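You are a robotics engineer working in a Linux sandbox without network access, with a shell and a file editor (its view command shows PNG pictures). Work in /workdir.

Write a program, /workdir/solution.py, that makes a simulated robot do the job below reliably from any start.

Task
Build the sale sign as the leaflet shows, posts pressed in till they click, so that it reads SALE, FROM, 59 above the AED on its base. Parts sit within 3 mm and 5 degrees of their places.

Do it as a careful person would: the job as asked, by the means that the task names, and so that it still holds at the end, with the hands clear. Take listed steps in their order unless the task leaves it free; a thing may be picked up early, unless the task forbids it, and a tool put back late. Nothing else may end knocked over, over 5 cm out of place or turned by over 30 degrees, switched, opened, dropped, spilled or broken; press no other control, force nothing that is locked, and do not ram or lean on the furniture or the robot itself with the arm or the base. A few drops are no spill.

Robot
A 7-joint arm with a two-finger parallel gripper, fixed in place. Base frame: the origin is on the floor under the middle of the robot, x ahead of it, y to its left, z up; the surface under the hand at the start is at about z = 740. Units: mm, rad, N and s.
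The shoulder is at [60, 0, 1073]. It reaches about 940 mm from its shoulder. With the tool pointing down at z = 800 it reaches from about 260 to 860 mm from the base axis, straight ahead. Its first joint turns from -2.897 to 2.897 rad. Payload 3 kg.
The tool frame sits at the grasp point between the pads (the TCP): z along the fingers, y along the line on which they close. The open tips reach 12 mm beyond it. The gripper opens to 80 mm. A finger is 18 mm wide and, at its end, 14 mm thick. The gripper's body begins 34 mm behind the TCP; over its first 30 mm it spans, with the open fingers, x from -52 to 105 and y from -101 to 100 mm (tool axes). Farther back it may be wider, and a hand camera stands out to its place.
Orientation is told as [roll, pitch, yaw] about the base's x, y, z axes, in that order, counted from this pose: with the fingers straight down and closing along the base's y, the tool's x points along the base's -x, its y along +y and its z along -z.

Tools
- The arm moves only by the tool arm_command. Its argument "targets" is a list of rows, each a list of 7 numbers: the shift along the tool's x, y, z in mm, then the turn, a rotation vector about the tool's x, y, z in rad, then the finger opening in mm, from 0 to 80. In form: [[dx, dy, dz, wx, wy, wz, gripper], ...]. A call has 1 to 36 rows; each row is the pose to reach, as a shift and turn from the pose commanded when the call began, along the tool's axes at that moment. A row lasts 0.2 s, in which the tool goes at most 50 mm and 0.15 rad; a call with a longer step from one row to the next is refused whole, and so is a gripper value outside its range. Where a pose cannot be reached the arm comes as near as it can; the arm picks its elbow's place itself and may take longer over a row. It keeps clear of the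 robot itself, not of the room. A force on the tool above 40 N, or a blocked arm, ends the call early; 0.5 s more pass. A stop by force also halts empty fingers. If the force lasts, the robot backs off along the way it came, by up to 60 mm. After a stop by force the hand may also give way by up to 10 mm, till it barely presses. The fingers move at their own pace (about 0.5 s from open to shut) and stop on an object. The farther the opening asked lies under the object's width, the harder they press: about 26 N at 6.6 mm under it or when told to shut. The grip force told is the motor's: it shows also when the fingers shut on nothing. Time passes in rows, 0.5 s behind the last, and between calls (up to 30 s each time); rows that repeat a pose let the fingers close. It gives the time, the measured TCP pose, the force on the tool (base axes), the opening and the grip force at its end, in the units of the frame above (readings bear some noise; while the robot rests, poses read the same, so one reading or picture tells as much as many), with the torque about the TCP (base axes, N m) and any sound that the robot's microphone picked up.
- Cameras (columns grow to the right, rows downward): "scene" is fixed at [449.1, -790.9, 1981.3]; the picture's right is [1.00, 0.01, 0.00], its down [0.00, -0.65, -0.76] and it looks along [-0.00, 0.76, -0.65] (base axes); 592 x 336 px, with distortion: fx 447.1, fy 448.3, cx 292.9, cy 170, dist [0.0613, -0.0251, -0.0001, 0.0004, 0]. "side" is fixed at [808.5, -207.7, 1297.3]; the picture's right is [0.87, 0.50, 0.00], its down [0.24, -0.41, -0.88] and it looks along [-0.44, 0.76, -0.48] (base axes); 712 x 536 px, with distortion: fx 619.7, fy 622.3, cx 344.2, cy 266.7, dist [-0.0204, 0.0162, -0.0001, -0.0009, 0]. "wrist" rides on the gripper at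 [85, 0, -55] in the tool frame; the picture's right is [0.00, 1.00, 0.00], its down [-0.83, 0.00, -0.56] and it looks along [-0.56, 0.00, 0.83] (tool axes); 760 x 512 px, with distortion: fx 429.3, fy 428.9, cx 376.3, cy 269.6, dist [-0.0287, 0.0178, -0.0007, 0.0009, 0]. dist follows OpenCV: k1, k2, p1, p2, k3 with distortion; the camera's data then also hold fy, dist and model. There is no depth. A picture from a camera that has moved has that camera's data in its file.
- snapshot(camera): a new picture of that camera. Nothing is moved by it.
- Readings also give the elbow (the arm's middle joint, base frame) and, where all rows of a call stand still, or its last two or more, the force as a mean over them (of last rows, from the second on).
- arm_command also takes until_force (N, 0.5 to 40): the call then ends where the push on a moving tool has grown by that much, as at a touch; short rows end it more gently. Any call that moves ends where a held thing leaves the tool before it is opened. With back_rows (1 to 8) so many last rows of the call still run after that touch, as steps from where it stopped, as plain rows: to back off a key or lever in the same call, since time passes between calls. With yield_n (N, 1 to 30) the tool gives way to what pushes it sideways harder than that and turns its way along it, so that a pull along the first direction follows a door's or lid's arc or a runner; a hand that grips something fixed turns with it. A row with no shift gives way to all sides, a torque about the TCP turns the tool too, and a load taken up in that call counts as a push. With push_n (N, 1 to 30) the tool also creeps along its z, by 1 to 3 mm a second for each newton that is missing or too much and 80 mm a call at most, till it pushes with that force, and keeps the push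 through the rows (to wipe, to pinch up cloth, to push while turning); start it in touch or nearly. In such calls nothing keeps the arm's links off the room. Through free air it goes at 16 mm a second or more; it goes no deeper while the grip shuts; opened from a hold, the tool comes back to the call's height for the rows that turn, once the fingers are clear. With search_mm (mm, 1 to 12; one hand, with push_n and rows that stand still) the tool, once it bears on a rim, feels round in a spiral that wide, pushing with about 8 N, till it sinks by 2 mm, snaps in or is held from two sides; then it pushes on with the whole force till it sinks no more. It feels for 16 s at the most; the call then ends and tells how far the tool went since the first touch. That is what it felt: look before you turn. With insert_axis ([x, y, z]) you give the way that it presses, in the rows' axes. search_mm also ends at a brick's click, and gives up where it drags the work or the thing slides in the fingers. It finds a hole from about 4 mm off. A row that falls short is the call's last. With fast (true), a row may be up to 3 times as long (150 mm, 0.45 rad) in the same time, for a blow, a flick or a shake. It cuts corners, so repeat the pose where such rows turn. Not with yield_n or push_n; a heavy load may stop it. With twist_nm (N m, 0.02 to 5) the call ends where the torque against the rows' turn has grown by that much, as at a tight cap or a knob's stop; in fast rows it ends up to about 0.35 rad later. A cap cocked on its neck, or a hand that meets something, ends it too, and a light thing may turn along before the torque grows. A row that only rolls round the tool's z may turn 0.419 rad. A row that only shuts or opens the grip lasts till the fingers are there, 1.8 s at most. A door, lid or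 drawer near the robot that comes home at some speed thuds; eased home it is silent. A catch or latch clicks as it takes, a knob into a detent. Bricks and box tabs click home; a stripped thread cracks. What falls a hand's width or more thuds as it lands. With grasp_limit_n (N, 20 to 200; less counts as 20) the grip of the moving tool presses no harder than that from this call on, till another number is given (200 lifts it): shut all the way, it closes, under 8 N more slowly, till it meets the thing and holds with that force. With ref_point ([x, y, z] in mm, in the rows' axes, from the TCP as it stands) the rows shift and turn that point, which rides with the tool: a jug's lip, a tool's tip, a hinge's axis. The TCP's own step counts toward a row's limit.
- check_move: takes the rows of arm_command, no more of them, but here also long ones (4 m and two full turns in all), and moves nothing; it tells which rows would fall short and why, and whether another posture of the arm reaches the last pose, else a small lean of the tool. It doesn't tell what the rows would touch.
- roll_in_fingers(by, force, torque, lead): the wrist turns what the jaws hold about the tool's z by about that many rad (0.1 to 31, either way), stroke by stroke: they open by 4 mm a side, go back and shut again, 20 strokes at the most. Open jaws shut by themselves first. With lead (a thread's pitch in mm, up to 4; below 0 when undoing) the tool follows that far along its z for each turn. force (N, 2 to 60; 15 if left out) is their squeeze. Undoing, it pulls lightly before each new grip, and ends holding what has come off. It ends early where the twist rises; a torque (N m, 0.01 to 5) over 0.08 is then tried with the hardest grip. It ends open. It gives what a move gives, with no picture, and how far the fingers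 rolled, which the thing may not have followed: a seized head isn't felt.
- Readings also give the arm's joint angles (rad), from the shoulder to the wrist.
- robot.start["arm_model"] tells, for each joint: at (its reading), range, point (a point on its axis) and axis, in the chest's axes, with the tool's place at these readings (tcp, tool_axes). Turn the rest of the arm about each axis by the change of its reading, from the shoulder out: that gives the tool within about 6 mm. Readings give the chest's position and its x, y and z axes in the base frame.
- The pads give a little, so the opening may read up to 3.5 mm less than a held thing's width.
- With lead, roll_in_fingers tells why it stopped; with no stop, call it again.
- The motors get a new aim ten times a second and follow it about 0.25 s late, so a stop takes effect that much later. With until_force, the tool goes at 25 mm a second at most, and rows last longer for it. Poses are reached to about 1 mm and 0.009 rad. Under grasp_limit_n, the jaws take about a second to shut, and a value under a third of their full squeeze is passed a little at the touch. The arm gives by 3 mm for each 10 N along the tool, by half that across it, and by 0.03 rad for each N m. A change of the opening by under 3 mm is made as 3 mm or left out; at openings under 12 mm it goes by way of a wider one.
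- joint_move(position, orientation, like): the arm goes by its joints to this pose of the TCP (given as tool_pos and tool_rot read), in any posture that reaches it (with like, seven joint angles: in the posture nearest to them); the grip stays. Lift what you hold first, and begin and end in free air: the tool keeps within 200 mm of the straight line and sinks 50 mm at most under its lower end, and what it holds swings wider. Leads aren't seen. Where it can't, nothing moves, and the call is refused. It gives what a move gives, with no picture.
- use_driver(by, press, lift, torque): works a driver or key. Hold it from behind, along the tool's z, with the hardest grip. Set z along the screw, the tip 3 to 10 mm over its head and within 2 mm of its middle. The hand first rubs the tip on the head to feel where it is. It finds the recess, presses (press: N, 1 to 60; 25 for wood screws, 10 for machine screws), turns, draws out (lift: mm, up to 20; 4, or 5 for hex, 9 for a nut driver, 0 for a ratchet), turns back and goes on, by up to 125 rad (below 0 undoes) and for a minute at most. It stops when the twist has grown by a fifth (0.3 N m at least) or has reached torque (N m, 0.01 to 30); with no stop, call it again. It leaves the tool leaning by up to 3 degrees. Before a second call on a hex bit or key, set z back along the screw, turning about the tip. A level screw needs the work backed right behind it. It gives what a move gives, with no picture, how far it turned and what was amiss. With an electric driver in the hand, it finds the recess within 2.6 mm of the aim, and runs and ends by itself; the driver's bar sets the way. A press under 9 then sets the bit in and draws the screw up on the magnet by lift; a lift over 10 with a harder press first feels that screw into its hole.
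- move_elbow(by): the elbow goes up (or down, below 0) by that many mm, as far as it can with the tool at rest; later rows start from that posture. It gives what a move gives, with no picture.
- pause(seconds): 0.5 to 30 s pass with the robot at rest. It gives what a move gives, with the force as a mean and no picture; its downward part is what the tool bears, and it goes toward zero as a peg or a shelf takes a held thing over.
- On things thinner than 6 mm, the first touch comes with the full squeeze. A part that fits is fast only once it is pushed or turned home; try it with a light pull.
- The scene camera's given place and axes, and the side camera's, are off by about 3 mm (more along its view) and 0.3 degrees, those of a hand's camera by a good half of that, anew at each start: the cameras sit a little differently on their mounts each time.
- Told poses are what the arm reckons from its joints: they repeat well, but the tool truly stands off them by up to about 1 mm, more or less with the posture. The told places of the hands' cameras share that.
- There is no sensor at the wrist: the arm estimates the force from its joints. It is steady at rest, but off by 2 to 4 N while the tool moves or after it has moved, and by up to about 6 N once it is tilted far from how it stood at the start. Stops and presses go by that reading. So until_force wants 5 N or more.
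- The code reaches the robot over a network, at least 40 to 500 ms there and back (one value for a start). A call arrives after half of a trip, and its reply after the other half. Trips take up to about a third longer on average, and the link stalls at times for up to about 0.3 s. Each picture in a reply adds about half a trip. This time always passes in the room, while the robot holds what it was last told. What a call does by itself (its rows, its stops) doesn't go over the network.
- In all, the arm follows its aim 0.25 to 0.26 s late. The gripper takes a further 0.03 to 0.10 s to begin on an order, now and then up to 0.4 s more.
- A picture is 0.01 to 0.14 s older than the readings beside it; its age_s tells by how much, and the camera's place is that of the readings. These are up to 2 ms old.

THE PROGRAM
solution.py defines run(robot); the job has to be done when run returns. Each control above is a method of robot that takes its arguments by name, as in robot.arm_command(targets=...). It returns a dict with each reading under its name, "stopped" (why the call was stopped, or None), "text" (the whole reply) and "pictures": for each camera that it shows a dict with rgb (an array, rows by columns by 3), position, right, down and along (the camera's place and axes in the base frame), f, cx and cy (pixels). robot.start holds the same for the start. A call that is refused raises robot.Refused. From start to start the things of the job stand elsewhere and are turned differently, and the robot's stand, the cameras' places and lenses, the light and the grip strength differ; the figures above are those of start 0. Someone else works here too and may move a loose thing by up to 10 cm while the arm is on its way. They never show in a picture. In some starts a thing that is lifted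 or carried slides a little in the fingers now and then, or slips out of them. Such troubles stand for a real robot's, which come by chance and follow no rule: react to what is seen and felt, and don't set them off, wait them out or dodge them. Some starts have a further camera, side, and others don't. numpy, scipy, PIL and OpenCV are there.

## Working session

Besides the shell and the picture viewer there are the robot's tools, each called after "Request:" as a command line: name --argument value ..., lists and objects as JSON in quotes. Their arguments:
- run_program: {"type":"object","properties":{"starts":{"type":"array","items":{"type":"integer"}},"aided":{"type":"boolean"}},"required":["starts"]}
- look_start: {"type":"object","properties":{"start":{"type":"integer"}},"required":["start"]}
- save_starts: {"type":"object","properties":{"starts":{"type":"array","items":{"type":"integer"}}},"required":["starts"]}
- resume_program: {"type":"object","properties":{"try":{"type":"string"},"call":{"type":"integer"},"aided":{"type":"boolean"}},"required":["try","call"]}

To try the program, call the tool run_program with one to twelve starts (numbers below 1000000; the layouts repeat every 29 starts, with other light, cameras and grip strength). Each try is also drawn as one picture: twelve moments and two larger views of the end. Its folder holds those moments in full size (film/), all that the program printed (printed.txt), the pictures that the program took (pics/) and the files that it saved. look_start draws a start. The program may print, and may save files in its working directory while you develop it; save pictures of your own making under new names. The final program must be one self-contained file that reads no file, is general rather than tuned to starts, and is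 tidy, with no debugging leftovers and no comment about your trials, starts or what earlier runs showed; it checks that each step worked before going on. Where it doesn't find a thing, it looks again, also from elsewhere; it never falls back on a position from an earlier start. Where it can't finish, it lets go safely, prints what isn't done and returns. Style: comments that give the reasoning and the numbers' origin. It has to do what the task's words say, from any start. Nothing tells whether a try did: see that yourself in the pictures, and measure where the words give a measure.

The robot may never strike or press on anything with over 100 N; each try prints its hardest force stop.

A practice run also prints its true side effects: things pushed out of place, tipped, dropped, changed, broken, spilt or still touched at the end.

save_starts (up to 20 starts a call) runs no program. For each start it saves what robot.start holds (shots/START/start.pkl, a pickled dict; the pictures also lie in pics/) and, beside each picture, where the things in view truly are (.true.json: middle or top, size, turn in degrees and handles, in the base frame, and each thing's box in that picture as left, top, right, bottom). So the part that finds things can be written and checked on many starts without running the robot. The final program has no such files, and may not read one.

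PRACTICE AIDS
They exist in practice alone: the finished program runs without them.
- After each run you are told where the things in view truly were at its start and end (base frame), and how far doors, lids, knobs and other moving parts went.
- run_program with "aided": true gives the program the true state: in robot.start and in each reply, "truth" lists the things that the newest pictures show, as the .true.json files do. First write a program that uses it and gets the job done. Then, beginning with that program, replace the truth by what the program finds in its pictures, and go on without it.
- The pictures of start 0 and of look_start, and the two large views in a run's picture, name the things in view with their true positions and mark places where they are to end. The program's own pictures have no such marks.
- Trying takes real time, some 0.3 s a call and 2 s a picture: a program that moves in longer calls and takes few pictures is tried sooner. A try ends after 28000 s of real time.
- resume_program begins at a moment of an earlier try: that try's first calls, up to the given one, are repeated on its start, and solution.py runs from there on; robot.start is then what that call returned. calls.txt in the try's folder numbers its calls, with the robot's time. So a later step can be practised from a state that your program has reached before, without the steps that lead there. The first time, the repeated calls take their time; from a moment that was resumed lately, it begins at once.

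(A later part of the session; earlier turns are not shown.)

```bash
cd /workdir; wc -l src/*.py dev/*.py; ls runs | tail -20; cat runs/010_start4/log.txt
```

```text
    9 src/00_head.py
   61 src/10_geom.py
  104 src/20_parts.py
  292 src/30_vision.py
  116 src/40_scene.py
  188 src/50_plan.py
  195 src/60_steps.py
   64 src/70_arm.py
  354 src/80_job.py
   12 dev/common.py
   29 dev/dbg.py
  129 dev/ef.py
   18 dev/g1.py
   39 dev/g2.py
   25 dev/lay.py
   34 dev/load.py
   11 dev/sheet.py
    5 dev/show.py
   17 dev/t_balls.py
   11 dev/t_plan.py
   25 dev/t_shift.py
   12 dev/t_surv.py
   17 dev/world.py
 1767 total
004_start9
005_start0
006_start0
007_start0
008_start0
008_start13
009_start1
009_start14
009_start16
009_start18
009_start19
009_start2
009_start21
009_start24
009_start25
009_start5
009_start7
009_start8
010_start0
010_start4
    2 #0 way 2 (1182 1290) [1.35 -0.38 -0.00 1.91 -0.00 1.55 0.00]
    6 #1 way 2 (1289 1290) [0.95 -0.38 -0.00 1.91 -0.00 1.55 0.00]
    9 #2 way 2 (1290 1290) [0.55 -0.38 -0.00 1.91 -0.00 1.55 0.00]
   12 #3 way 2 (1290 1290) [0.15 -0.38 -0.00 1.91 -0.00 1.55 0.00]
   16 #4 way 2 (1290 1290) [-0.25 -0.38 -0.00 1.91 -0.00 1.55 0.00]
   19 #5 locate base 0.53
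   19 #5 locate card rack 0.50
   19 #5 locate post holder 0.48
   19 #5 locate top bar 0.51
   19 #5 way 2 (1290 966) [0.84 0.46 0.04 1.70 0.09 0.99 1.38]
   36 #6 way 2 (967 966) [0.84 0.42 -0.01 1.75 -0.02 1.07 -0.16]
   40 #7 way 2 (966 966) [0.85 0.48 -0.04 1.68 -0.09 0.96 -1.71]
   45 #8 way 2 (966 966) [0.84 0.52 0.01 1.63 0.02 0.89 -3.31]
   50 #9 mount 4 0.77 [0.27 0.29 -1.30 0.09 -3.26 -1.33]
   50 #9 label ((1.00 69) (0.00 69))
   50 #9 refined card rack 0.75
   50 #9 refined post holder 0.75
   50 #9 refined top bar 0.87
   50 #9 truth sign base [-1.50 0.52] -0.21
   50 #9 truth black top bar [-1.95 0.33] -179.95
   50 #9 truth post holder [-1.35 -1.19] -0.47
   50 #9 truth card rack [-0.09 0.22] -0.35
   50 #9 way 2 (966 1001) [1.38 -0.07 -0.00 2.43 -0.05 0.53 0.15]
   58 #10 check card rack 0.80 [-1.73 -0.47 -0.42]
   58 #10 digit (0.39 0.37) [-85.2 62.7 8.00]
   58 #10 digit (0.00 0.41) [0.22 62.8 8.00]
   58 #10 digit (0.36 0.00) [85.3 62.7 8.00]
   58 #10 == first long post
   58 #10 plan [0.00 0.00 179.0] [0.00 0.00 -1.00] [-82.0 0.00 34.0] 0.10 0.00
   61 #10 way 2 (1000 1001) [0.51 0.81 -0.00 1.04 0.00 1.30 1.18]
   67 #11 check post holder 0.47 [-0.42 0.99 -0.00]
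   67 #11 part 0.93 455 [-0.81 0.05 0.37 -1.47 0.55 1.65]
   72 #12 grasp off [-0.99 0.51 -0.44 0.95 3.22 -1.11] 15.80
   74 #13 load 0.86 416 [0.23 0.31 -0.24 -0.82 -0.85 -2.66] tip [0.07 0.46 -0.24]
   74 #13 way 2 (1084 1086) [0.72 0.50 -0.00 1.58 0.00 1.06 1.29]
   84 #14 check base 0.89 [0.56 -0.58 0.07]
   84 #14 load 0.87 432 [0.23 -0.02 -0.21 1.34 -4.81 1.66] tip [-0.63 -0.26 -0.21]
   84 #14 off [1.68 -0.43 6.83 -0.73 -6.31 -3.06]
   85 #15 check base 0.86 [-0.15 0.01 -0.01]
   85 #15 load 0.89 432 [0.08 -0.01 0.10 -0.06 7.47 0.85] tip [1.41 0.00 0.10]
   85 #15 off [-3.11 0.13 4.18 -1.34 13.7 5.29]
   87 #16 check base 0.87 [-0.02 0.13 -0.08]
   87 #16 load 0.83 416 [-0.26 0.00 0.10 0.24 -2.32 0.85] tip [-0.67 -0.04 0.10]
   87 #16 off [0.49 -0.28 2.84 -0.78 -1.27 -3.61]
   88 #17 off [0.33 -0.16 0.22 -0.95 -1.05 -3.74]
   91 #17 down True 2.20 0.00
   93 #17   !! (heard: snap)
   93 #17 press 20 True 1.10 1
   96 #17 way 2 (1010 1092) [0.78 -0.29 -0.01 2.42 0.10 0.72 -0.30]
  100 #18 check base 0.72 [-0.23 -0.14 -0.05]
  100 #18 verify first long post 0.74 383 [0.05 -0.04 -0.20 -0.05 -0.54 -0.26]
  100 #18 == short post
  100 #18 plan [0.00 0.00 85.0] [0.00 0.00 -1.00] [0.00 0.00 34.0] 0.58 0.89
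  100 #18 way 2 (1092 1001) [0.35 0.74 0.35 1.20 -0.25 1.24 1.37]
  106 #19 check post holder 0.64 [-0.62 -0.12 -0.12]
  106 #19 part 0.89 268 [-0.24 -0.18 0.04 -0.42 2.78 4.93]
  114 #20 grasp off [-1.29 0.34 0.17 -2.44 4.02 -5.26] 15.80
  116 #21 load 0.77 228 [0.25 0.35 -0.67 -4.02 -3.22 -2.53] tip [-0.02 0.70 -0.67]
  116 #21 way 2 (1114 942) [0.84 0.57 -0.00 1.73 0.00 0.84 1.41]
  125 #22 check base 0.84 [-0.10 0.43 0.02]
  125 #22 load 0.73 228 [0.38 -0.06 -0.21 3.26 -1.34 4.05] tip [0.27 -0.34 -0.21]
  125 #22 off [-0.54 0.58 7.01 2.47 0.67 1.02]
  126 #23 check base 0.89 [-0.48 -0.22 0.03]
  126 #23 load 0.73 236 [0.19 -0.01 -0.14 0.29 -2.12 1.99] tip [0.01 -0.04 -0.15]
  126 #23 off [-0.85 0.62 4.25 2.37 -1.35 -1.02]
  128 #24 check base 0.84 [0.36 -0.00 0.01]
  128 #24 load 0.74 243 [-0.14 -0.02 0.12 -0.71 1.15 0.10] tip [-0.05 0.04 0.12]
  128 #24 off [0.51 -0.07 2.25 3.07 -0.35 -1.33]
  129 #25 off [0.30 -1.37 0.18 -9.53 -0.78 -0.99]
  132 #25 down True 2.64 0.00
  134 #25   !! (heard: snap)
  134 #25 press 20 True 1.24 1
  137 #25 way 2 (1009 1092) [0.78 -0.29 -0.01 2.42 0.10 0.72 -0.30]
  142 #26 check base 0.75 [0.12 -0.02 0.11]
  142 #26 verify short post 0.88 121 [0.09 -0.01 -0.65 0.25 -0.19 -0.11]
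  142 #26 == second long post
  142 #26 plan [0.00 0.00 179.0] [0.15 0.00 -0.99] [82.0 0.00 34.0] 0.19 0.06
  142 #26 way 2 (1092 1001) [0.50 0.89 -0.06 0.92 -0.09 1.27 1.16]
  148 #27 check post holder 0.61 [0.62 1.72 -0.57]
  148 #27 part 0.92 580 [-0.65 -0.52 0.46 -0.25 0.34 -2.28]
  152 #28 grasp off [-1.69 -0.07 0.15 3.28 1.80 -0.17] 15.80
  155 #29 load 0.90 422 [0.60 0.27 0.05 1.45 -1.22 -1.56] tip [0.39 -0.02 0.08]
  155 #29 way 3 (1034 1357 1286) [0.88 0.43 0.06 1.70 0.15 1.03 -1.72]
  176 #30 check base 0.87 [-0.43 0.95 -0.06]
  176 #30 load 0.92 424 [0.20 -0.02 -0.13 -1.00 -1.65 3.50] tip [-0.09 0.25 -0.09]
  176 #30 off [2.23 -0.27 6.25 2.82 -2.81 -4.51]
  178 #31 check base 0.95 [0.28 0.15 -0.18]
  178 #31 load 0.89 424 [0.09 -0.01 -0.10 0.35 -2.89 1.12] tip [-0.42 -0.04 -0.02]
  178 #31 off [0.35 -0.10 4.30 -3.71 0.03 4.61]
  179 #32 check base 0.93 [-0.18 -0.19 0.21]
  179 #32 load 0.88 424 [0.01 -0.01 0.00 0.11 -0.16 0.82] tip [-0.02 -0.01 0.01]
  179 #32 off [-0.25 -0.87 2.39 -2.59 -0.05 -6.62]
  180 #33 off [1.46 0.79 0.23 3.77 -5.76 1.97]
  183 #33 down True 2.25 0.00
  185 #33   !! (heard: snap)
  185 #33 press 20 True 0.95 1
  188 #33 way 2 (1009 1092) [0.78 -0.29 -0.01 2.42 0.10 0.72 -0.31]
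  192 #34 check base 0.73 [0.36 -0.61 -0.01]
  192 #34 verify second long post 0.71 383 [0.21 -0.01 -0.33 1.13 -1.92 0.95]
  192 #34 == 5
  192 #34 plan [-4.00 0.00 93.0] [0.00 0.00 -1.00] [-41.0 0.00 34.0] 0.00 1.24
  194 #34 way 2 (1092 881) [1.23 0.61 -0.00 1.70 0.00 0.83 1.54]
  198 #35 check card rack 0.77 [1.55 0.27 -0.04]
  198 #35 part 0.93 101 [-1.36 -1.68 -0.02 -20.1 -0.02 -2.86]
  202 #36 grasp off [-1.37 1.40 0.29 18.0 2.79 -3.45] 2.90
  205 #37 load 0.77 90 [0.93 0.26 -0.78 1.64 4.56 1.83] tip [1.35 0.09 -0.76]
  205 #37 way 2 (951 1249) [0.78 0.41 -0.00 1.50 0.00 1.23 -1.80]
  220 #38 check base 0.79 [-0.10 -0.10 -0.09]
  220 #38 load 0.93 90 [0.24 -0.01 -0.04 -2.47 -8.97 -1.38] tip [-0.59 0.22 -0.08]
  220 #38 off [1.37 0.83 6.83 1.49 -1.60 1.45]
  221 #39 check base 0.79 [0.04 0.01 -0.08]
  221 #39 load 1.00 90 [0.48 -0.02 -0.56 0.18 -3.82 2.15] tip [0.13 -0.04 -0.58]
  221 #39 off [0.44 -0.26 4.43 1.19 -5.64 0.12]
  223 #40 check base 0.77 [-0.13 0.05 -0.01]
  223 #40 load 1.00 90 [0.55 -0.03 -0.52 -0.48 -1.02 1.63] tip [0.45 0.00 -0.52]
  223 #40 off [-0.46 -0.65 3.60 -4.55 -0.40 -1.44]
  224 #41 off [-0.48 0.28 -0.28 3.70 -0.62 -1.41]
  234 #41 down False 71.51 72.00
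  236 #41 way 2 (1009 1092) [0.78 -0.29 -0.01 2.42 0.10 0.72 -0.30]
  241 #42 check base 0.75 [-0.02 -0.15 0.26]
  241 #42 verify 5 1.00 49 [0.17 0.01 -1.06 -0.35 -0.19 -0.21]
  241 #42 == 9
  241 #42 plan [4.00 -0.00 93.0] [0.00 0.00 -1.00] [41.0 0.00 34.0] 0.00 1.24
  241 #42 way 2 (1093 881) [1.47 0.65 -0.00 1.63 0.00 0.86 -1.37]
  247 #43 check card rack 0.76 [-2.91 -0.87 -0.14]
  247 #43 part 0.97 76 [1.11 -0.15 -0.09 -0.23 -0.00 0.36]
  252 #44 grasp off [0.48 0.56 -0.36 -1.21 2.95 1.84] 2.90
  254 #45 load 0.71 90 [0.34 0.26 -0.40 -1.26 2.44 -1.29] tip [0.57 0.38 -0.39]
  254 #45 way 2 (952 1149) [0.91 0.36 -0.00 1.58 0.00 1.21 1.47]
  264 #46 check base 0.76 [0.39 0.38 -0.20]
  264 #46 load 0.92 90 [0.60 0.03 -0.43 0.25 -3.31 0.62] tip [0.29 0.01 -0.44]
  264 #46 off [2.28 -0.82 7.32 -2.33 -2.70 1.00]
  266 #47 check base 0.83 [-0.03 -0.20 -0.06]
  266 #47 load 0.99 92 [0.94 -0.04 -0.64 -0.03 5.39 1.94] tip [1.43 -0.04 -0.63]
  266 #47 off [1.98 0.42 4.28 -2.86 -7.81 -0.41]
  268 #48 check base 0.83 [-0.05 -0.01 0.06]
  268 #48 load 0.95 92 [0.56 -0.02 -0.52 0.45 1.31 1.28] tip [0.68 -0.06 -0.52]
  268 #48 off [0.61 -0.10 3.82 3.83 -2.92 -2.20]
  269 #49 off [-0.32 -0.16 -0.57 -2.61 2.90 -1.88]
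  277 #49 down True 99.63 72.00
```

```bash
cd /workdir; cat src/00_head.py src/10_geom.py src/20_parts.py src/30_vision.py
```

```text
import contextlib
import dataclasses
import functools
import itertools

import cv2
import numpy as np
from scipy.spatial.transform import Rotation

# ----------------------------------------------------------------------------
# Rigid poses (4 x 4 matrices)
# ----------------------------------------------------------------------------

UP = np.array([0.0, 0.0, 1.0])
FINGERS_DOWN = np.diag([-1.0, 1.0, -1.0])   # the tool's axes at roll = pitch = yaw = 0
inv = np.linalg.inv
norm = np.linalg.norm


def pose(position=(0, 0, 0), axes=None):
    T = np.eye(4)
    T[:3, 3] = position
    if axes is not None:
        u, _, vt = np.linalg.svd(axes)       # told axes are rounded: square them up
        T[:3, :3] = u @ vt
    return T


def twist(v):
    """The pose made of a shift v[:3] and a rotation vector v[3:]."""
    T = np.eye(4)
    T[:3, 3] = v[:3]
    T[:3, :3] = cv2.Rodrigues(np.array(v[3:], float))[0]
    return T


def untwist(T):
    return np.r_[T[:3, 3], Rotation.from_matrix(T[:3, :3]).as_rotvec()]


def at(x=0.0, y=0.0, z=0.0, yaw=0.0):
    return twist([x, y, z, 0, 0, yaw])


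def yaw_of(T):
    return float(np.arctan2(T[1, 0], T[0, 0]))


def wrap(angle):
    return (angle + np.pi) % (2 * np.pi) - np.pi


def carry(T, points):
    return np.asarray(points, float) @ T[:3, :3].T + T[:3, 3]


def raised(T, height):
    return at(z=height) @ T


def between(A, B, share):
    """The pose that lies this share of the straight way from A to B."""
    return A @ twist(untwist(inv(A) @ B) * share)


def hand_pose(x, y, z, yaw=0.0, pitch=0.0, roll=0.0):
    """Fingers down, closing along the y of a frame turned by yaw; the camera is on its -x side."""
    return at(x, y, z, yaw) @ twist([0, 0, 0, 0, pitch, 0]) @ twist([0, 0, 0, roll, 0, 0]) @ pose(axes=FINGERS_DOWN)


# ----------------------------------------------------------------------------
# The kit. Sizes (mm) are measured on the parts; where they lie is found anew.
# ----------------------------------------------------------------------------

TABLE = 740.0


def box(x, y, z):
    """Bounds (2 x 3) from three pairs; a single number is a half width."""
    return np.array([(-s, s) if np.isscalar(s) else sorted(s) for s in (x, y, z)], float).T


def grid(*axes):
    return np.stack(np.meshgrid(*axes, indexing="ij"), -1).reshape(-1, len(axes)).astype(float)


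def skin(boxes, step):
    """Points all over the faces of the boxes."""
    points = []
    for low, high in boxes:
        p = grid(*[np.linspace(a, b, int(np.ceil((b - a) / step)) + 1) for a, b in zip(low, high)])
        points.append(p[((p == low) | (p == high)).any(1)])
    return np.vstack(points)


class Shape:
    """A union of boxes: `boxes` give the edges that a camera sees, `hull` the room it takes."""

    def __init__(self, boxes, hull=None, step=4.0):
        self.boxes = np.array(boxes)
        self.hull = self.boxes if hull is None else np.array(hull)
        self.skin = skin(self.hull, 8)
        self.low, self.high = self.hull[:, 0].min(0), self.hull[:, 1].max(0)
        unit, rows = np.eye(3), []
        for b, k, i, j in itertools.product(self.boxes, range(3), (0, 1), (0, 1)):
            u, v, length = (k + 1) % 3, (k + 2) % 3, b[1, k] - b[0, k]
            count = max(4, int(length / step))       # short edges tell as much as long ones
            inset = min(length * 0.35, step / 2)
            p = np.zeros((count, 3))
            p[:, k], p[:, u], p[:, v] = np.linspace(b[0, k] + inset, b[1, k] - inset, count), b[i, u], b[j, v]
            # Where boxes meet flush there is no edge to see.
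            out_u, out_v = 0.1 * (2 * i - 1) * unit[u], 0.1 * (2 * j - 1) * unit[v]
            one, other, both = (self.holds(p + d) for d in (out_u - out_v, out_v - out_u, out_u + out_v))
            p = p[~(one | other | both) | ((one != other) & both)]
            rows.append(np.c_[p, np.tile(unit[k], (len(p), 1))])
        self.edge, self.along = np.hsplit(np.vstack(rows), 2)

    def holds(self, points):
        p = points[:, None]
        return ((p > self.boxes[:, 0]) & (p < self.boxes[:, 1])).all(-1).any(1)


def socket_block(half_x, half_y, z, sockets):
    """A block along x with a 16 x 12 socket at each of these places."""
    ends = [-half_x] + [x + side for x in sockets for side in (-8, 8)] + [half_x]
    return ([box(half_x, (side * 6, side * half_y), z) for side in (-1, 1)]
            + [box(ends[i:i + 2], 6, z) for i in range(0, len(ends), 2)])


def post_shape(height, pin):
    """An H section with a groove to either side, counted from the shoulder over its tenon."""
    tenon = box(7.5, 5.5, (-TENON, 0))
    return Shape([box(11, (2, 8), (0, height)), box(11, (-8, -2), (0, height)), box(5, 2, (0, height)), tenon],
                 [box(11, 8, (0, height)), tenon, box(3.5, 3.5, (0, height + pin))], step=3)


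TENON, PIN = 18.0, 13.0
LONG, SHORT = 192.0, 98.0               # the posts from shoulder to top
BASE_TOP, HOLDER_TOP, RACK_FLOOR, RAIL_TOP = 34.0, 29.0, 8.0, 22.0
POST_X = 82.0                           # the outer sockets of the base, and the bar's holes
HOLDER_X = 60.0
SLOTS = (-62.5, -2.5, 62.5)             # the rack's slots, from its front to its back

# The things on the table have their origin on it, under their middle, and face their own -y.
BASE = Shape([box(110, 50, (0, 12.5))] + socket_block(100, 20, (12.5, BASE_TOP), (-POST_X, 0, POST_X)),
             [box(110, 50, (0, 12.5)), box(100, 20, (0, BASE_TOP))])
HOLDER = Shape([box(100, 35, (0, 8)), box(90, 19, (8, HOLDER_TOP))])
RACK = Shape([box(125, 87.5, (0, RACK_FLOOR))]
             + [box(123, (y + side * 2.5, y + side * 10.5), (RACK_FLOOR, RAIL_TOP)) for y in SLOTS for side in (-1, 1)],
             [box(125, 87.5, (0, RACK_FLOOR))] + [box(123, (y - 10.5, y + 10.5), (0, RAIL_TOP)) for y in SLOTS], step=6)
BAR = Shape([box(98, 11, (0, 16))], step=3)
LONG_POST, SHORT_POST = post_shape(LONG, PIN), post_shape(SHORT, 0)
# Cards stand on their origin, printed on the -y face.
NUMBER, FROM, SALE = (Shape([box(w / 2, 1.5, (0, h))], step=3) for w, h in ((70, 100), (152, 40), (152, 50)))
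LEAFLET_SIZE, LEAFLET_LEAN = (420.0, 297.0), 0.47     # an A3 board that leans back


class Thing:
    """A shape at a pose T: in the base frame, or in the tool frame while it is held."""

    def __init__(self, name, shape, local, on=None):
        self.name, self.shape = name, shape
        self.on, self.local = on, local     # the thing that it stands in and moves with, and its pose there
        self.held = False

    @property
    def T(self):
        return self.local if self.on is None else self.on.T @ self.local

    @T.setter
    def T(self, T):
        self.local = T if self.on is None else inv(self.on.T) @ T


# ----------------------------------------------------------------------------
# Seeing
# ----------------------------------------------------------------------------

# The wrist camera as told: it aims at the point 70 mm beyond the TCP.
CAMERA_SLANT = np.arctan2(85, 125)
CAMERA = twist([85, 0, -54.6, 0, -CAMERA_SLANT, 0]) @ at(yaw=np.pi / 2)


def finger_boxes(opening):
    """The fingers in the tool frame: pads, and the wider knuckles behind them."""
    return np.array([box(half, (side * (opening / 2 + inner), side * (opening / 2 + outer)), z)
                     for side in (-1, 1) for half, inner, outer, z in ((9, 0, 15, (-9, 12)), (12, 5, 27, (-36, -9)))])


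def hidden(points, eye, boxes, grow):
    """Which points have one of the boxes between them and the eye."""
    way = eye - points
    way = np.where(abs(way) < 1e-9, 1e-9, way)[:, None]
    t0, t1 = (boxes[:, 0] - grow - points[:, None]) / way, (boxes[:, 1] + grow - points[:, None]) / way
    enter, leave = np.minimum(t0, t1).max(-1), np.maximum(t0, t1).min(-1)
    return ((enter < leave) & (leave > 0.002) & (enter < 1)).any(1)


class View:
    """One picture of the wrist camera. `mount` leads from its told pose to its true one."""

    def __init__(self, picture, opening, mount):
        self.lens, self.opening, self.mount = picture, opening, mount
        self.told = pose(picture["position"], np.array([picture["right"], picture["down"], picture["along"]]).T)
        self.hand = self.told @ inv(CAMERA)
        self.image = cv2.GaussianBlur(picture["rgb"].astype(np.float32), (0, 0), 0.7)
        self.size = np.array(self.image.shape[1::-1])

    def place(self, thing, T=None):
        """The thing's pose in the camera's frame."""
        return inv((CAMERA if thing.held else self.told) @ self.mount) @ (thing.T if T is None else T)

    def pixels(self, points):
        """Camera frame to pixels, by OpenCV's lens model."""
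        lens = self.lens
        k1, k2, p1, p2, k3 = lens["dist"]
        depth = np.maximum(points[..., 2], 1)
        x, y = np.clip(points[..., 0] / depth, -1.5, 1.5), np.clip(points[..., 1] / depth, -1.5, 1.5)
        r = x * x + y * y
        gain = 1 + r * (k1 + r * (k2 + r * k3))
        return np.stack([lens["cx"] + lens["f"] * (x * gain + 2 * p1 * x * y + p2 * (r + 2 * x * x)),
                         lens["cy"] + lens["fy"] * (y * gain + p1 * (r + 2 * y * y) + 2 * p2 * x * y)], -1)

    def project(self, points):
        return self.pixels(carry(inv(self.told @ self.mount), points))

    def rays(self, pixels):
        """The camera's place and the directions of these pixels, in the base frame."""
        lens, camera = self.lens, self.told @ self.mount
        matrix = np.array([[lens["f"], 0, lens["cx"]], [0, lens["fy"], lens["cy"]], [0, 0, 1]])
        flat = cv2.undistortPoints(np.array(pixels, float)[:, None], matrix, np.array(lens["dist"], float))[:, 0]
        way = np.c_[flat, np.ones(len(flat))] @ camera[:3, :3].T
        return camera[:3, 3], way / norm(way, axis=1, keepdims=True)

    def read(self, image, pixels):
        """The image at an array of pixels (rows x columns x 2)."""
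        return cv2.remap(image, pixels.astype(np.float32), None, cv2.INTER_LINEAR, borderMode=cv2.BORDER_REPLICATE)

    def shows(self, points, things):
        """Which points (camera frame) lie in the picture, with no finger and no thing before them."""
        pixels = self.pixels(points)
        seen = ((pixels > 5) & (pixels < self.size - 6)).all(1)
        blocks = [(CAMERA @ self.mount, finger_boxes(self.opening), 1.5)]
        blocks += [(inv(self.place(thing)), thing.shape.boxes, -0.05) for thing in things]
        for T, boxes, grow in blocks:
            seen[seen] = ~hidden(carry(T, points[seen]), T[:3, 3], boxes, grow)
        return seen

    def slopes(self):
        """Products of the slopes along x and y (xx, xy, yy), summed over the colours."""
        dx, dy = (cv2.Sobel(self.image, -1, *d, scale=1 / 8) for d in ((1, 0), (0, 1)))
        return np.dstack([(dx * dx).sum(-1), (dx * dy).sum(-1), (dy * dy).sum(-1)])

    def colours(self):
        """Masks (0 or 1) by colour. All is taken relative to the table, so light and cast drop out."""
        pixels = grid(np.arange(0, self.size[0], 6), np.arange(0, self.size[1] * 0.72, 6))
        eye, way = self.rays(pixels)
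        radius = norm((eye + way * (TABLE - eye[2]) / np.minimum(way[:, 2:], -0.01))[:, :2], axis=1)
        logs = np.log(cv2.GaussianBlur(self.image, (0, 0), 0.8) + 4)
        column, row = pixels[(radius > 350) & (radius < 1100)].astype(int).T
        sample = logs[row, column] if len(row) > 200 else logs[::6, ::6].reshape(-1, 3)
        logs -= np.median(sample[sample.sum(1) >= np.median(sample.sum(1))], 0)
        light, warm, yellow = logs.mean(-1), logs[..., 0] - logs[..., 1], logs[..., 1] - logs[..., 2]
        # Typical (light, warm, yellow): black plastic (-0.9, -0.04, -0.14), wood (-0.85, 0.2, 0.3),
        # red print (-1.5, 1.0, 0), metal (-0.45, 0.04, 0.08), shadows down to (-0.4, 0, 0).
        masks = {"black": (light < -0.5) & (warm + yellow < 0.0),
                 "wood": (warm + yellow > 0.27) & (yellow > 0.12),
                 "red": (warm > 0.45) & (yellow < 0.15),
                 "table": (light > -0.25) & (abs(warm) < 0.06) & (abs(yellow) < 0.07)}
        return {name: mask.astype(np.float32) for name, mask in masks.items()}


def colour_share(views, thing, points, colour, things):
    """The share of the visible ones among these points of a thing that have the colour, and their count."""
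    values = [np.zeros(0)]
    for view in views:
        p = carry(view.place(thing), points)
        p = p[view.shows(p, things)]
        if len(p):
            values.append(view.read(view.colours[colour], view.pixels(p)[None])[0])
    values = np.concatenate(values)
    return values.sum() / max(len(values), 1), len(values)


def outline(view, thing, things):
    """The thing's edge points that the view shows: their numbers, pixels and directions in the picture."""
    T, shape = view.place(thing), thing.shape
    index = np.nonzero(view.shows(carry(T, shape.edge), things))[0]
    pixels = view.pixels(carry(T, shape.edge[index]))
    way = view.pixels(carry(T, shape.edge[index] + shape.along[index])) - pixels
    return index, pixels, way / (norm(way, axis=1, keepdims=True) + 1e-9)


def nearest_edges(view, pixels, way, reach):
    """Looks across each predicted edge point for the true edge: where it is, the normal, and a weight."""
    normal = way[:, ::-1] * (-1, 1)
    steps = np.arange(-reach - 1, reach + 1.01, 0.5)
    across = pixels[:, None] + normal[:, None] * steps[:, None]
    profile = sum(view.read(view.image, across + k * way[:, None]) for k in (-1.5, -0.5, 0.5, 1.5)) / 4
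    slope = norm(profile[:, 2:] - profile[:, :-2], axis=-1)
    steps, middle = steps[2:-2], slope[:, 1:-1]
    merit = ((middle >= slope[:, :-2]) & (middle > slope[:, 2:])) * np.sqrt(middle) * np.exp(-(steps / reach) ** 2)
    best, rows = merit.argmax(1), np.arange(len(pixels))
    before, peak, after = (slope[rows, best + k] for k in range(3))
    offset = steps[best] + np.clip(0.25 * (before - after) / np.minimum(before - 2 * peak + after, -1e-6), -0.5, 0.5)
    weight = np.clip((peak - 2.5) / 12, 0, 1) * (merit.max(1) > 0)      # grain alone gives slopes up to 2.5
    return pixels + normal * offset[:, None], normal, weight


def changed(thing, T, change):
    """A standing thing moves about its own origin, a held one about the point between the pads."""
    return change @ T if thing.held else T @ change


def fit_edges(views, group, spread, things, reaches=(4, 3, 2, 2), mount_spread=(0,) * 6):
    """Moves the first of a group (the rest stand in it) till all their edges lie on the picture's.

    The spreads say how far each of the six freedoms may be expected to be off; with a spread for
    the camera's mount, that is fitted too. Gives the share of the visible edge points that then
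    meet an edge, and how many are visible.
    """
    thing = group[0]
    start, mount = thing.T, views[0].mount
    spread = np.r_[spread, mount_spread]
    free = np.nonzero(spread)[0]

    def settle(x):
        change = np.zeros(12)
        change[free] = x * spread[free]
        thing.T = changed(thing, start, twist(change[:6]))
        for view in views:
            view.mount = mount @ twist(change[6:])

    def misses(x, matches):
        settle(x)
        return np.concatenate([((view.pixels(carry(view.place(member), points)) - found) * normal).sum(1)
                               for view, member, points, found, normal, _ in matches])

    x = np.zeros(len(free))
    for reach in reaches:
        settle(x)
        outlines = [(view, member, *outline(view, member, things)) for view in views for member in group]
        matches = [(view, member, member.shape.edge[index], *nearest_edges(view, pixels, way, reach))
                   for view, member, index, pixels, way in outlines if len(index)]
        if not matches:
            return 0.0, 0
        strength = np.concatenate([match[-1] for match in matches])
        miss = misses(x, matches)
        J = np.stack([(misses(x + step * 1e-3, matches) - miss) * 1e3 for step in np.eye(len(x))], 1)
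        step = np.zeros(len(x))
        for _ in range(8):          # least squares that lets go of far-off points
            weight = strength / (1 + ((miss + J @ step) / (0.25 * reach)) ** 2)
            step = np.linalg.solve(J.T @ (J * weight[:, None]) + np.eye(len(x)), -J.T @ (weight * miss) - x)
        x += step
    miss = misses(x, matches)
    return float((np.minimum(strength * 4, 1) * (abs(miss) < 1)).mean()), len(miss)


def search_edges(views, thing, changes, things, cost=0.0, blur=1.0):
    """Tries the thing at each of these changes of its pose and leaves it where its edges show best."""
    changes = np.array(changes, float)
    poses = np.tile(np.eye(4), (len(changes), 1, 1))
    poses[:, :3, :3], poses[:, :3, 3] = Rotation.from_rotvec(changes[:, 3:]).as_matrix(), changes[:, :3]
    poses = changed(thing, thing.T, poses)
    total, count = np.zeros(len(poses)), 0
    for view in views:
        index, _, way = outline(view, thing, things)
        keep = slice(None, None, len(index) // 400 + 1)
        index, (wx, wy) = index[keep], way[keep].T
        if len(index):
            T = view.place(thing, poses)
            pixels = view.pixels(thing.shape.edge[index] @ T[:, :3, :3].transpose(0, 2, 1) + T[:, None, :3, 3])
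            xx, xy, yy = view.read(cv2.GaussianBlur(view.slopes, (0, 0), blur), pixels).transpose(2, 0, 1)
            across, along = xx * wy * wy - 2 * xy * wx * wy + yy * wx * wx, xx * wx * wx + 2 * xy * wx * wy + yy * wy * wy
            slope = np.sqrt(np.maximum(across - along, 0))
            total += (slope / (slope + 6)).sum(1)
            count += len(index)
    thing.T = poses[np.argmax(total / max(count, 1) - cost)]


def flat_changes(reach, step, turn, turn_step):
    """Shifts and turns on the table, up to this reach and turn."""
    shifts, turns = np.arange(-reach, reach + 1e-6, step), np.arange(-turn, turn + 1e-6, turn_step)
    return grid(shifts, shifts, [0], [0], [0], turns)


MAP_CELL = 4.0
MAP_X, MAP_Y = np.arange(-250, 1100, MAP_CELL), np.arange(-750, 1100, MAP_CELL)


def colour_map(views, colour, height, things):
    """A plan of the table at this height: +1 where the views show the colour, -1 where not, 0 unseen."""
    points = grid(MAP_X, MAP_Y, [TABLE + height])
    total, count = np.zeros(len(points)), np.zeros(len(points))
    for view in views:
        p = carry(inv(view.told @ view.mount), points)
        seen = view.shows(p, things)
        pixels = view.pixels(p).reshape(len(MAP_X), len(MAP_Y), 2)
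        total += seen * (2 * view.read(view.colours[colour], pixels).ravel() - 1)
        count += seen
    return (total / np.maximum(count, 1)).reshape(len(MAP_X), len(MAP_Y)).astype(np.float32)


def find_patches(plan, half_x, half_y, allowed, count=3):
    """The poses at which a rectangle is best filled with the plan's colour and ringed by others."""
    radius = int((np.hypot(half_x, half_y) + 24) / MAP_CELL)
    cells = grid(*[np.arange(-radius, radius + 1) * MAP_CELL] * 2, [0])
    best, best_yaw = np.full(plan.shape, -1.0), np.zeros(plan.shape)
    for yaw in np.arange(0, np.pi, np.pi / 60):
        beyond = (abs(carry(at(yaw=-yaw), cells)[:, :2]) - (half_x, half_y)).max(1).reshape(2 * radius + 1, -1)
        inside, ring = beyond < 0, (beyond > 3) & (beyond < 20)
        score = cv2.filter2D(plan, -1, (inside / inside.sum() - ring / ring.sum()) / 2, borderType=cv2.BORDER_CONSTANT)
        best_yaw[score > best] = yaw
        best = np.maximum(best, score)
    x, y = np.meshgrid(MAP_X, MAP_Y, indexing="ij")
    best[~allowed(x, y)] = -1
    found = []
    while len(found) < count and best.max() > 0.4:
        cell = np.unravel_index(best.argmax(), best.shape)
        found.append((float(best[cell]), at(x[cell], y[cell], TABLE, best_yaw[cell])))
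        best[np.hypot(x - x[cell], y - y[cell]) < 60] = -1
    return found


def find_leaflet(views):
    """The leaflet, as an obstacle: its print is matched between views, and a leaning board laid through it."""
    sift = cv2.SIFT_create(1500)
    marks = []
    for view in views:
        keys, traits = sift.detectAndCompute(cv2.cvtColor(view.lens["rgb"], cv2.COLOR_RGB2GRAY), None)
        if len(keys) > 1:
            marks.append((*view.rays([key.pt for key in keys]), traits))
    points = [np.zeros((0, 3))]
    for (eye_a, ways_a, traits_a), (eye_b, ways_b, traits_b) in itertools.combinations(marks, 2):
        pairs = [(m.queryIdx, m.trainIdx) for m, second in cv2.BFMatcher().knnMatch(traits_a, traits_b, 2)
                 if m.distance < 0.85 * second.distance]
        if pairs and norm(eye_a - eye_b) > 60:
            a, b = ways_a[[i for i, _ in pairs]], ways_b[[j for _, j in pairs]]
            normal = np.cross(a, b)
            size = norm(normal, axis=1) + 1e-9
            depth = (np.cross(eye_b - eye_a, b) * normal).sum(1) / size ** 2
            meet = abs(normal @ (eye_b - eye_a)) / size < 4         # the two rays pass within 4 mm
            points.append((eye_a + a * depth[:, None])[meet & (depth > 200)])
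    points = np.vstack(points)
    points = points[(points[:, 2] > TABLE + 15) & (points[:, 2] < TABLE + 275)]
    best = (0, None, None, None)
    for yaw in np.arange(-np.pi, np.pi, 0.02):
        p = carry(at(z=-TABLE, yaw=-yaw), points)
        foot = p[:, 1] - p[:, 2] * np.tan(LEAFLET_LEAN)      # where the board's lower edge would be
        votes = abs(foot[:, None] - foot[::4]) < 8
        if votes.size and votes.sum(0).max() > best[0]:
            on_board = votes[:, votes.sum(0).argmax()]
            best = (on_board.sum(), yaw, np.median(foot[on_board]), p[on_board])
    count, yaw, foot, p = best
    if count < 30 or np.ptp(p[:, 2]) < 120:
        return None
    p = p[abs(p[:, 0] - np.median(p[:, 0])) < LEAFLET_SIZE[0] * 0.8]
    left, right = np.percentile(p[:, 0], (2, 98))
    # It is somewhere between the two places at which it would still cover all that was matched.
    span = (min(left, right - LEAFLET_SIZE[0] + 20), max(right, left + LEAFLET_SIZE[0] - 20))
    return Thing("leaflet", Shape([box(span, (-4, 60), (0, LEAFLET_SIZE[1] + 5))], step=50),
                 at(z=TABLE, yaw=yaw) @ twist([0, foot, 0, -LEAFLET_LEAN, 0, 0]))
```

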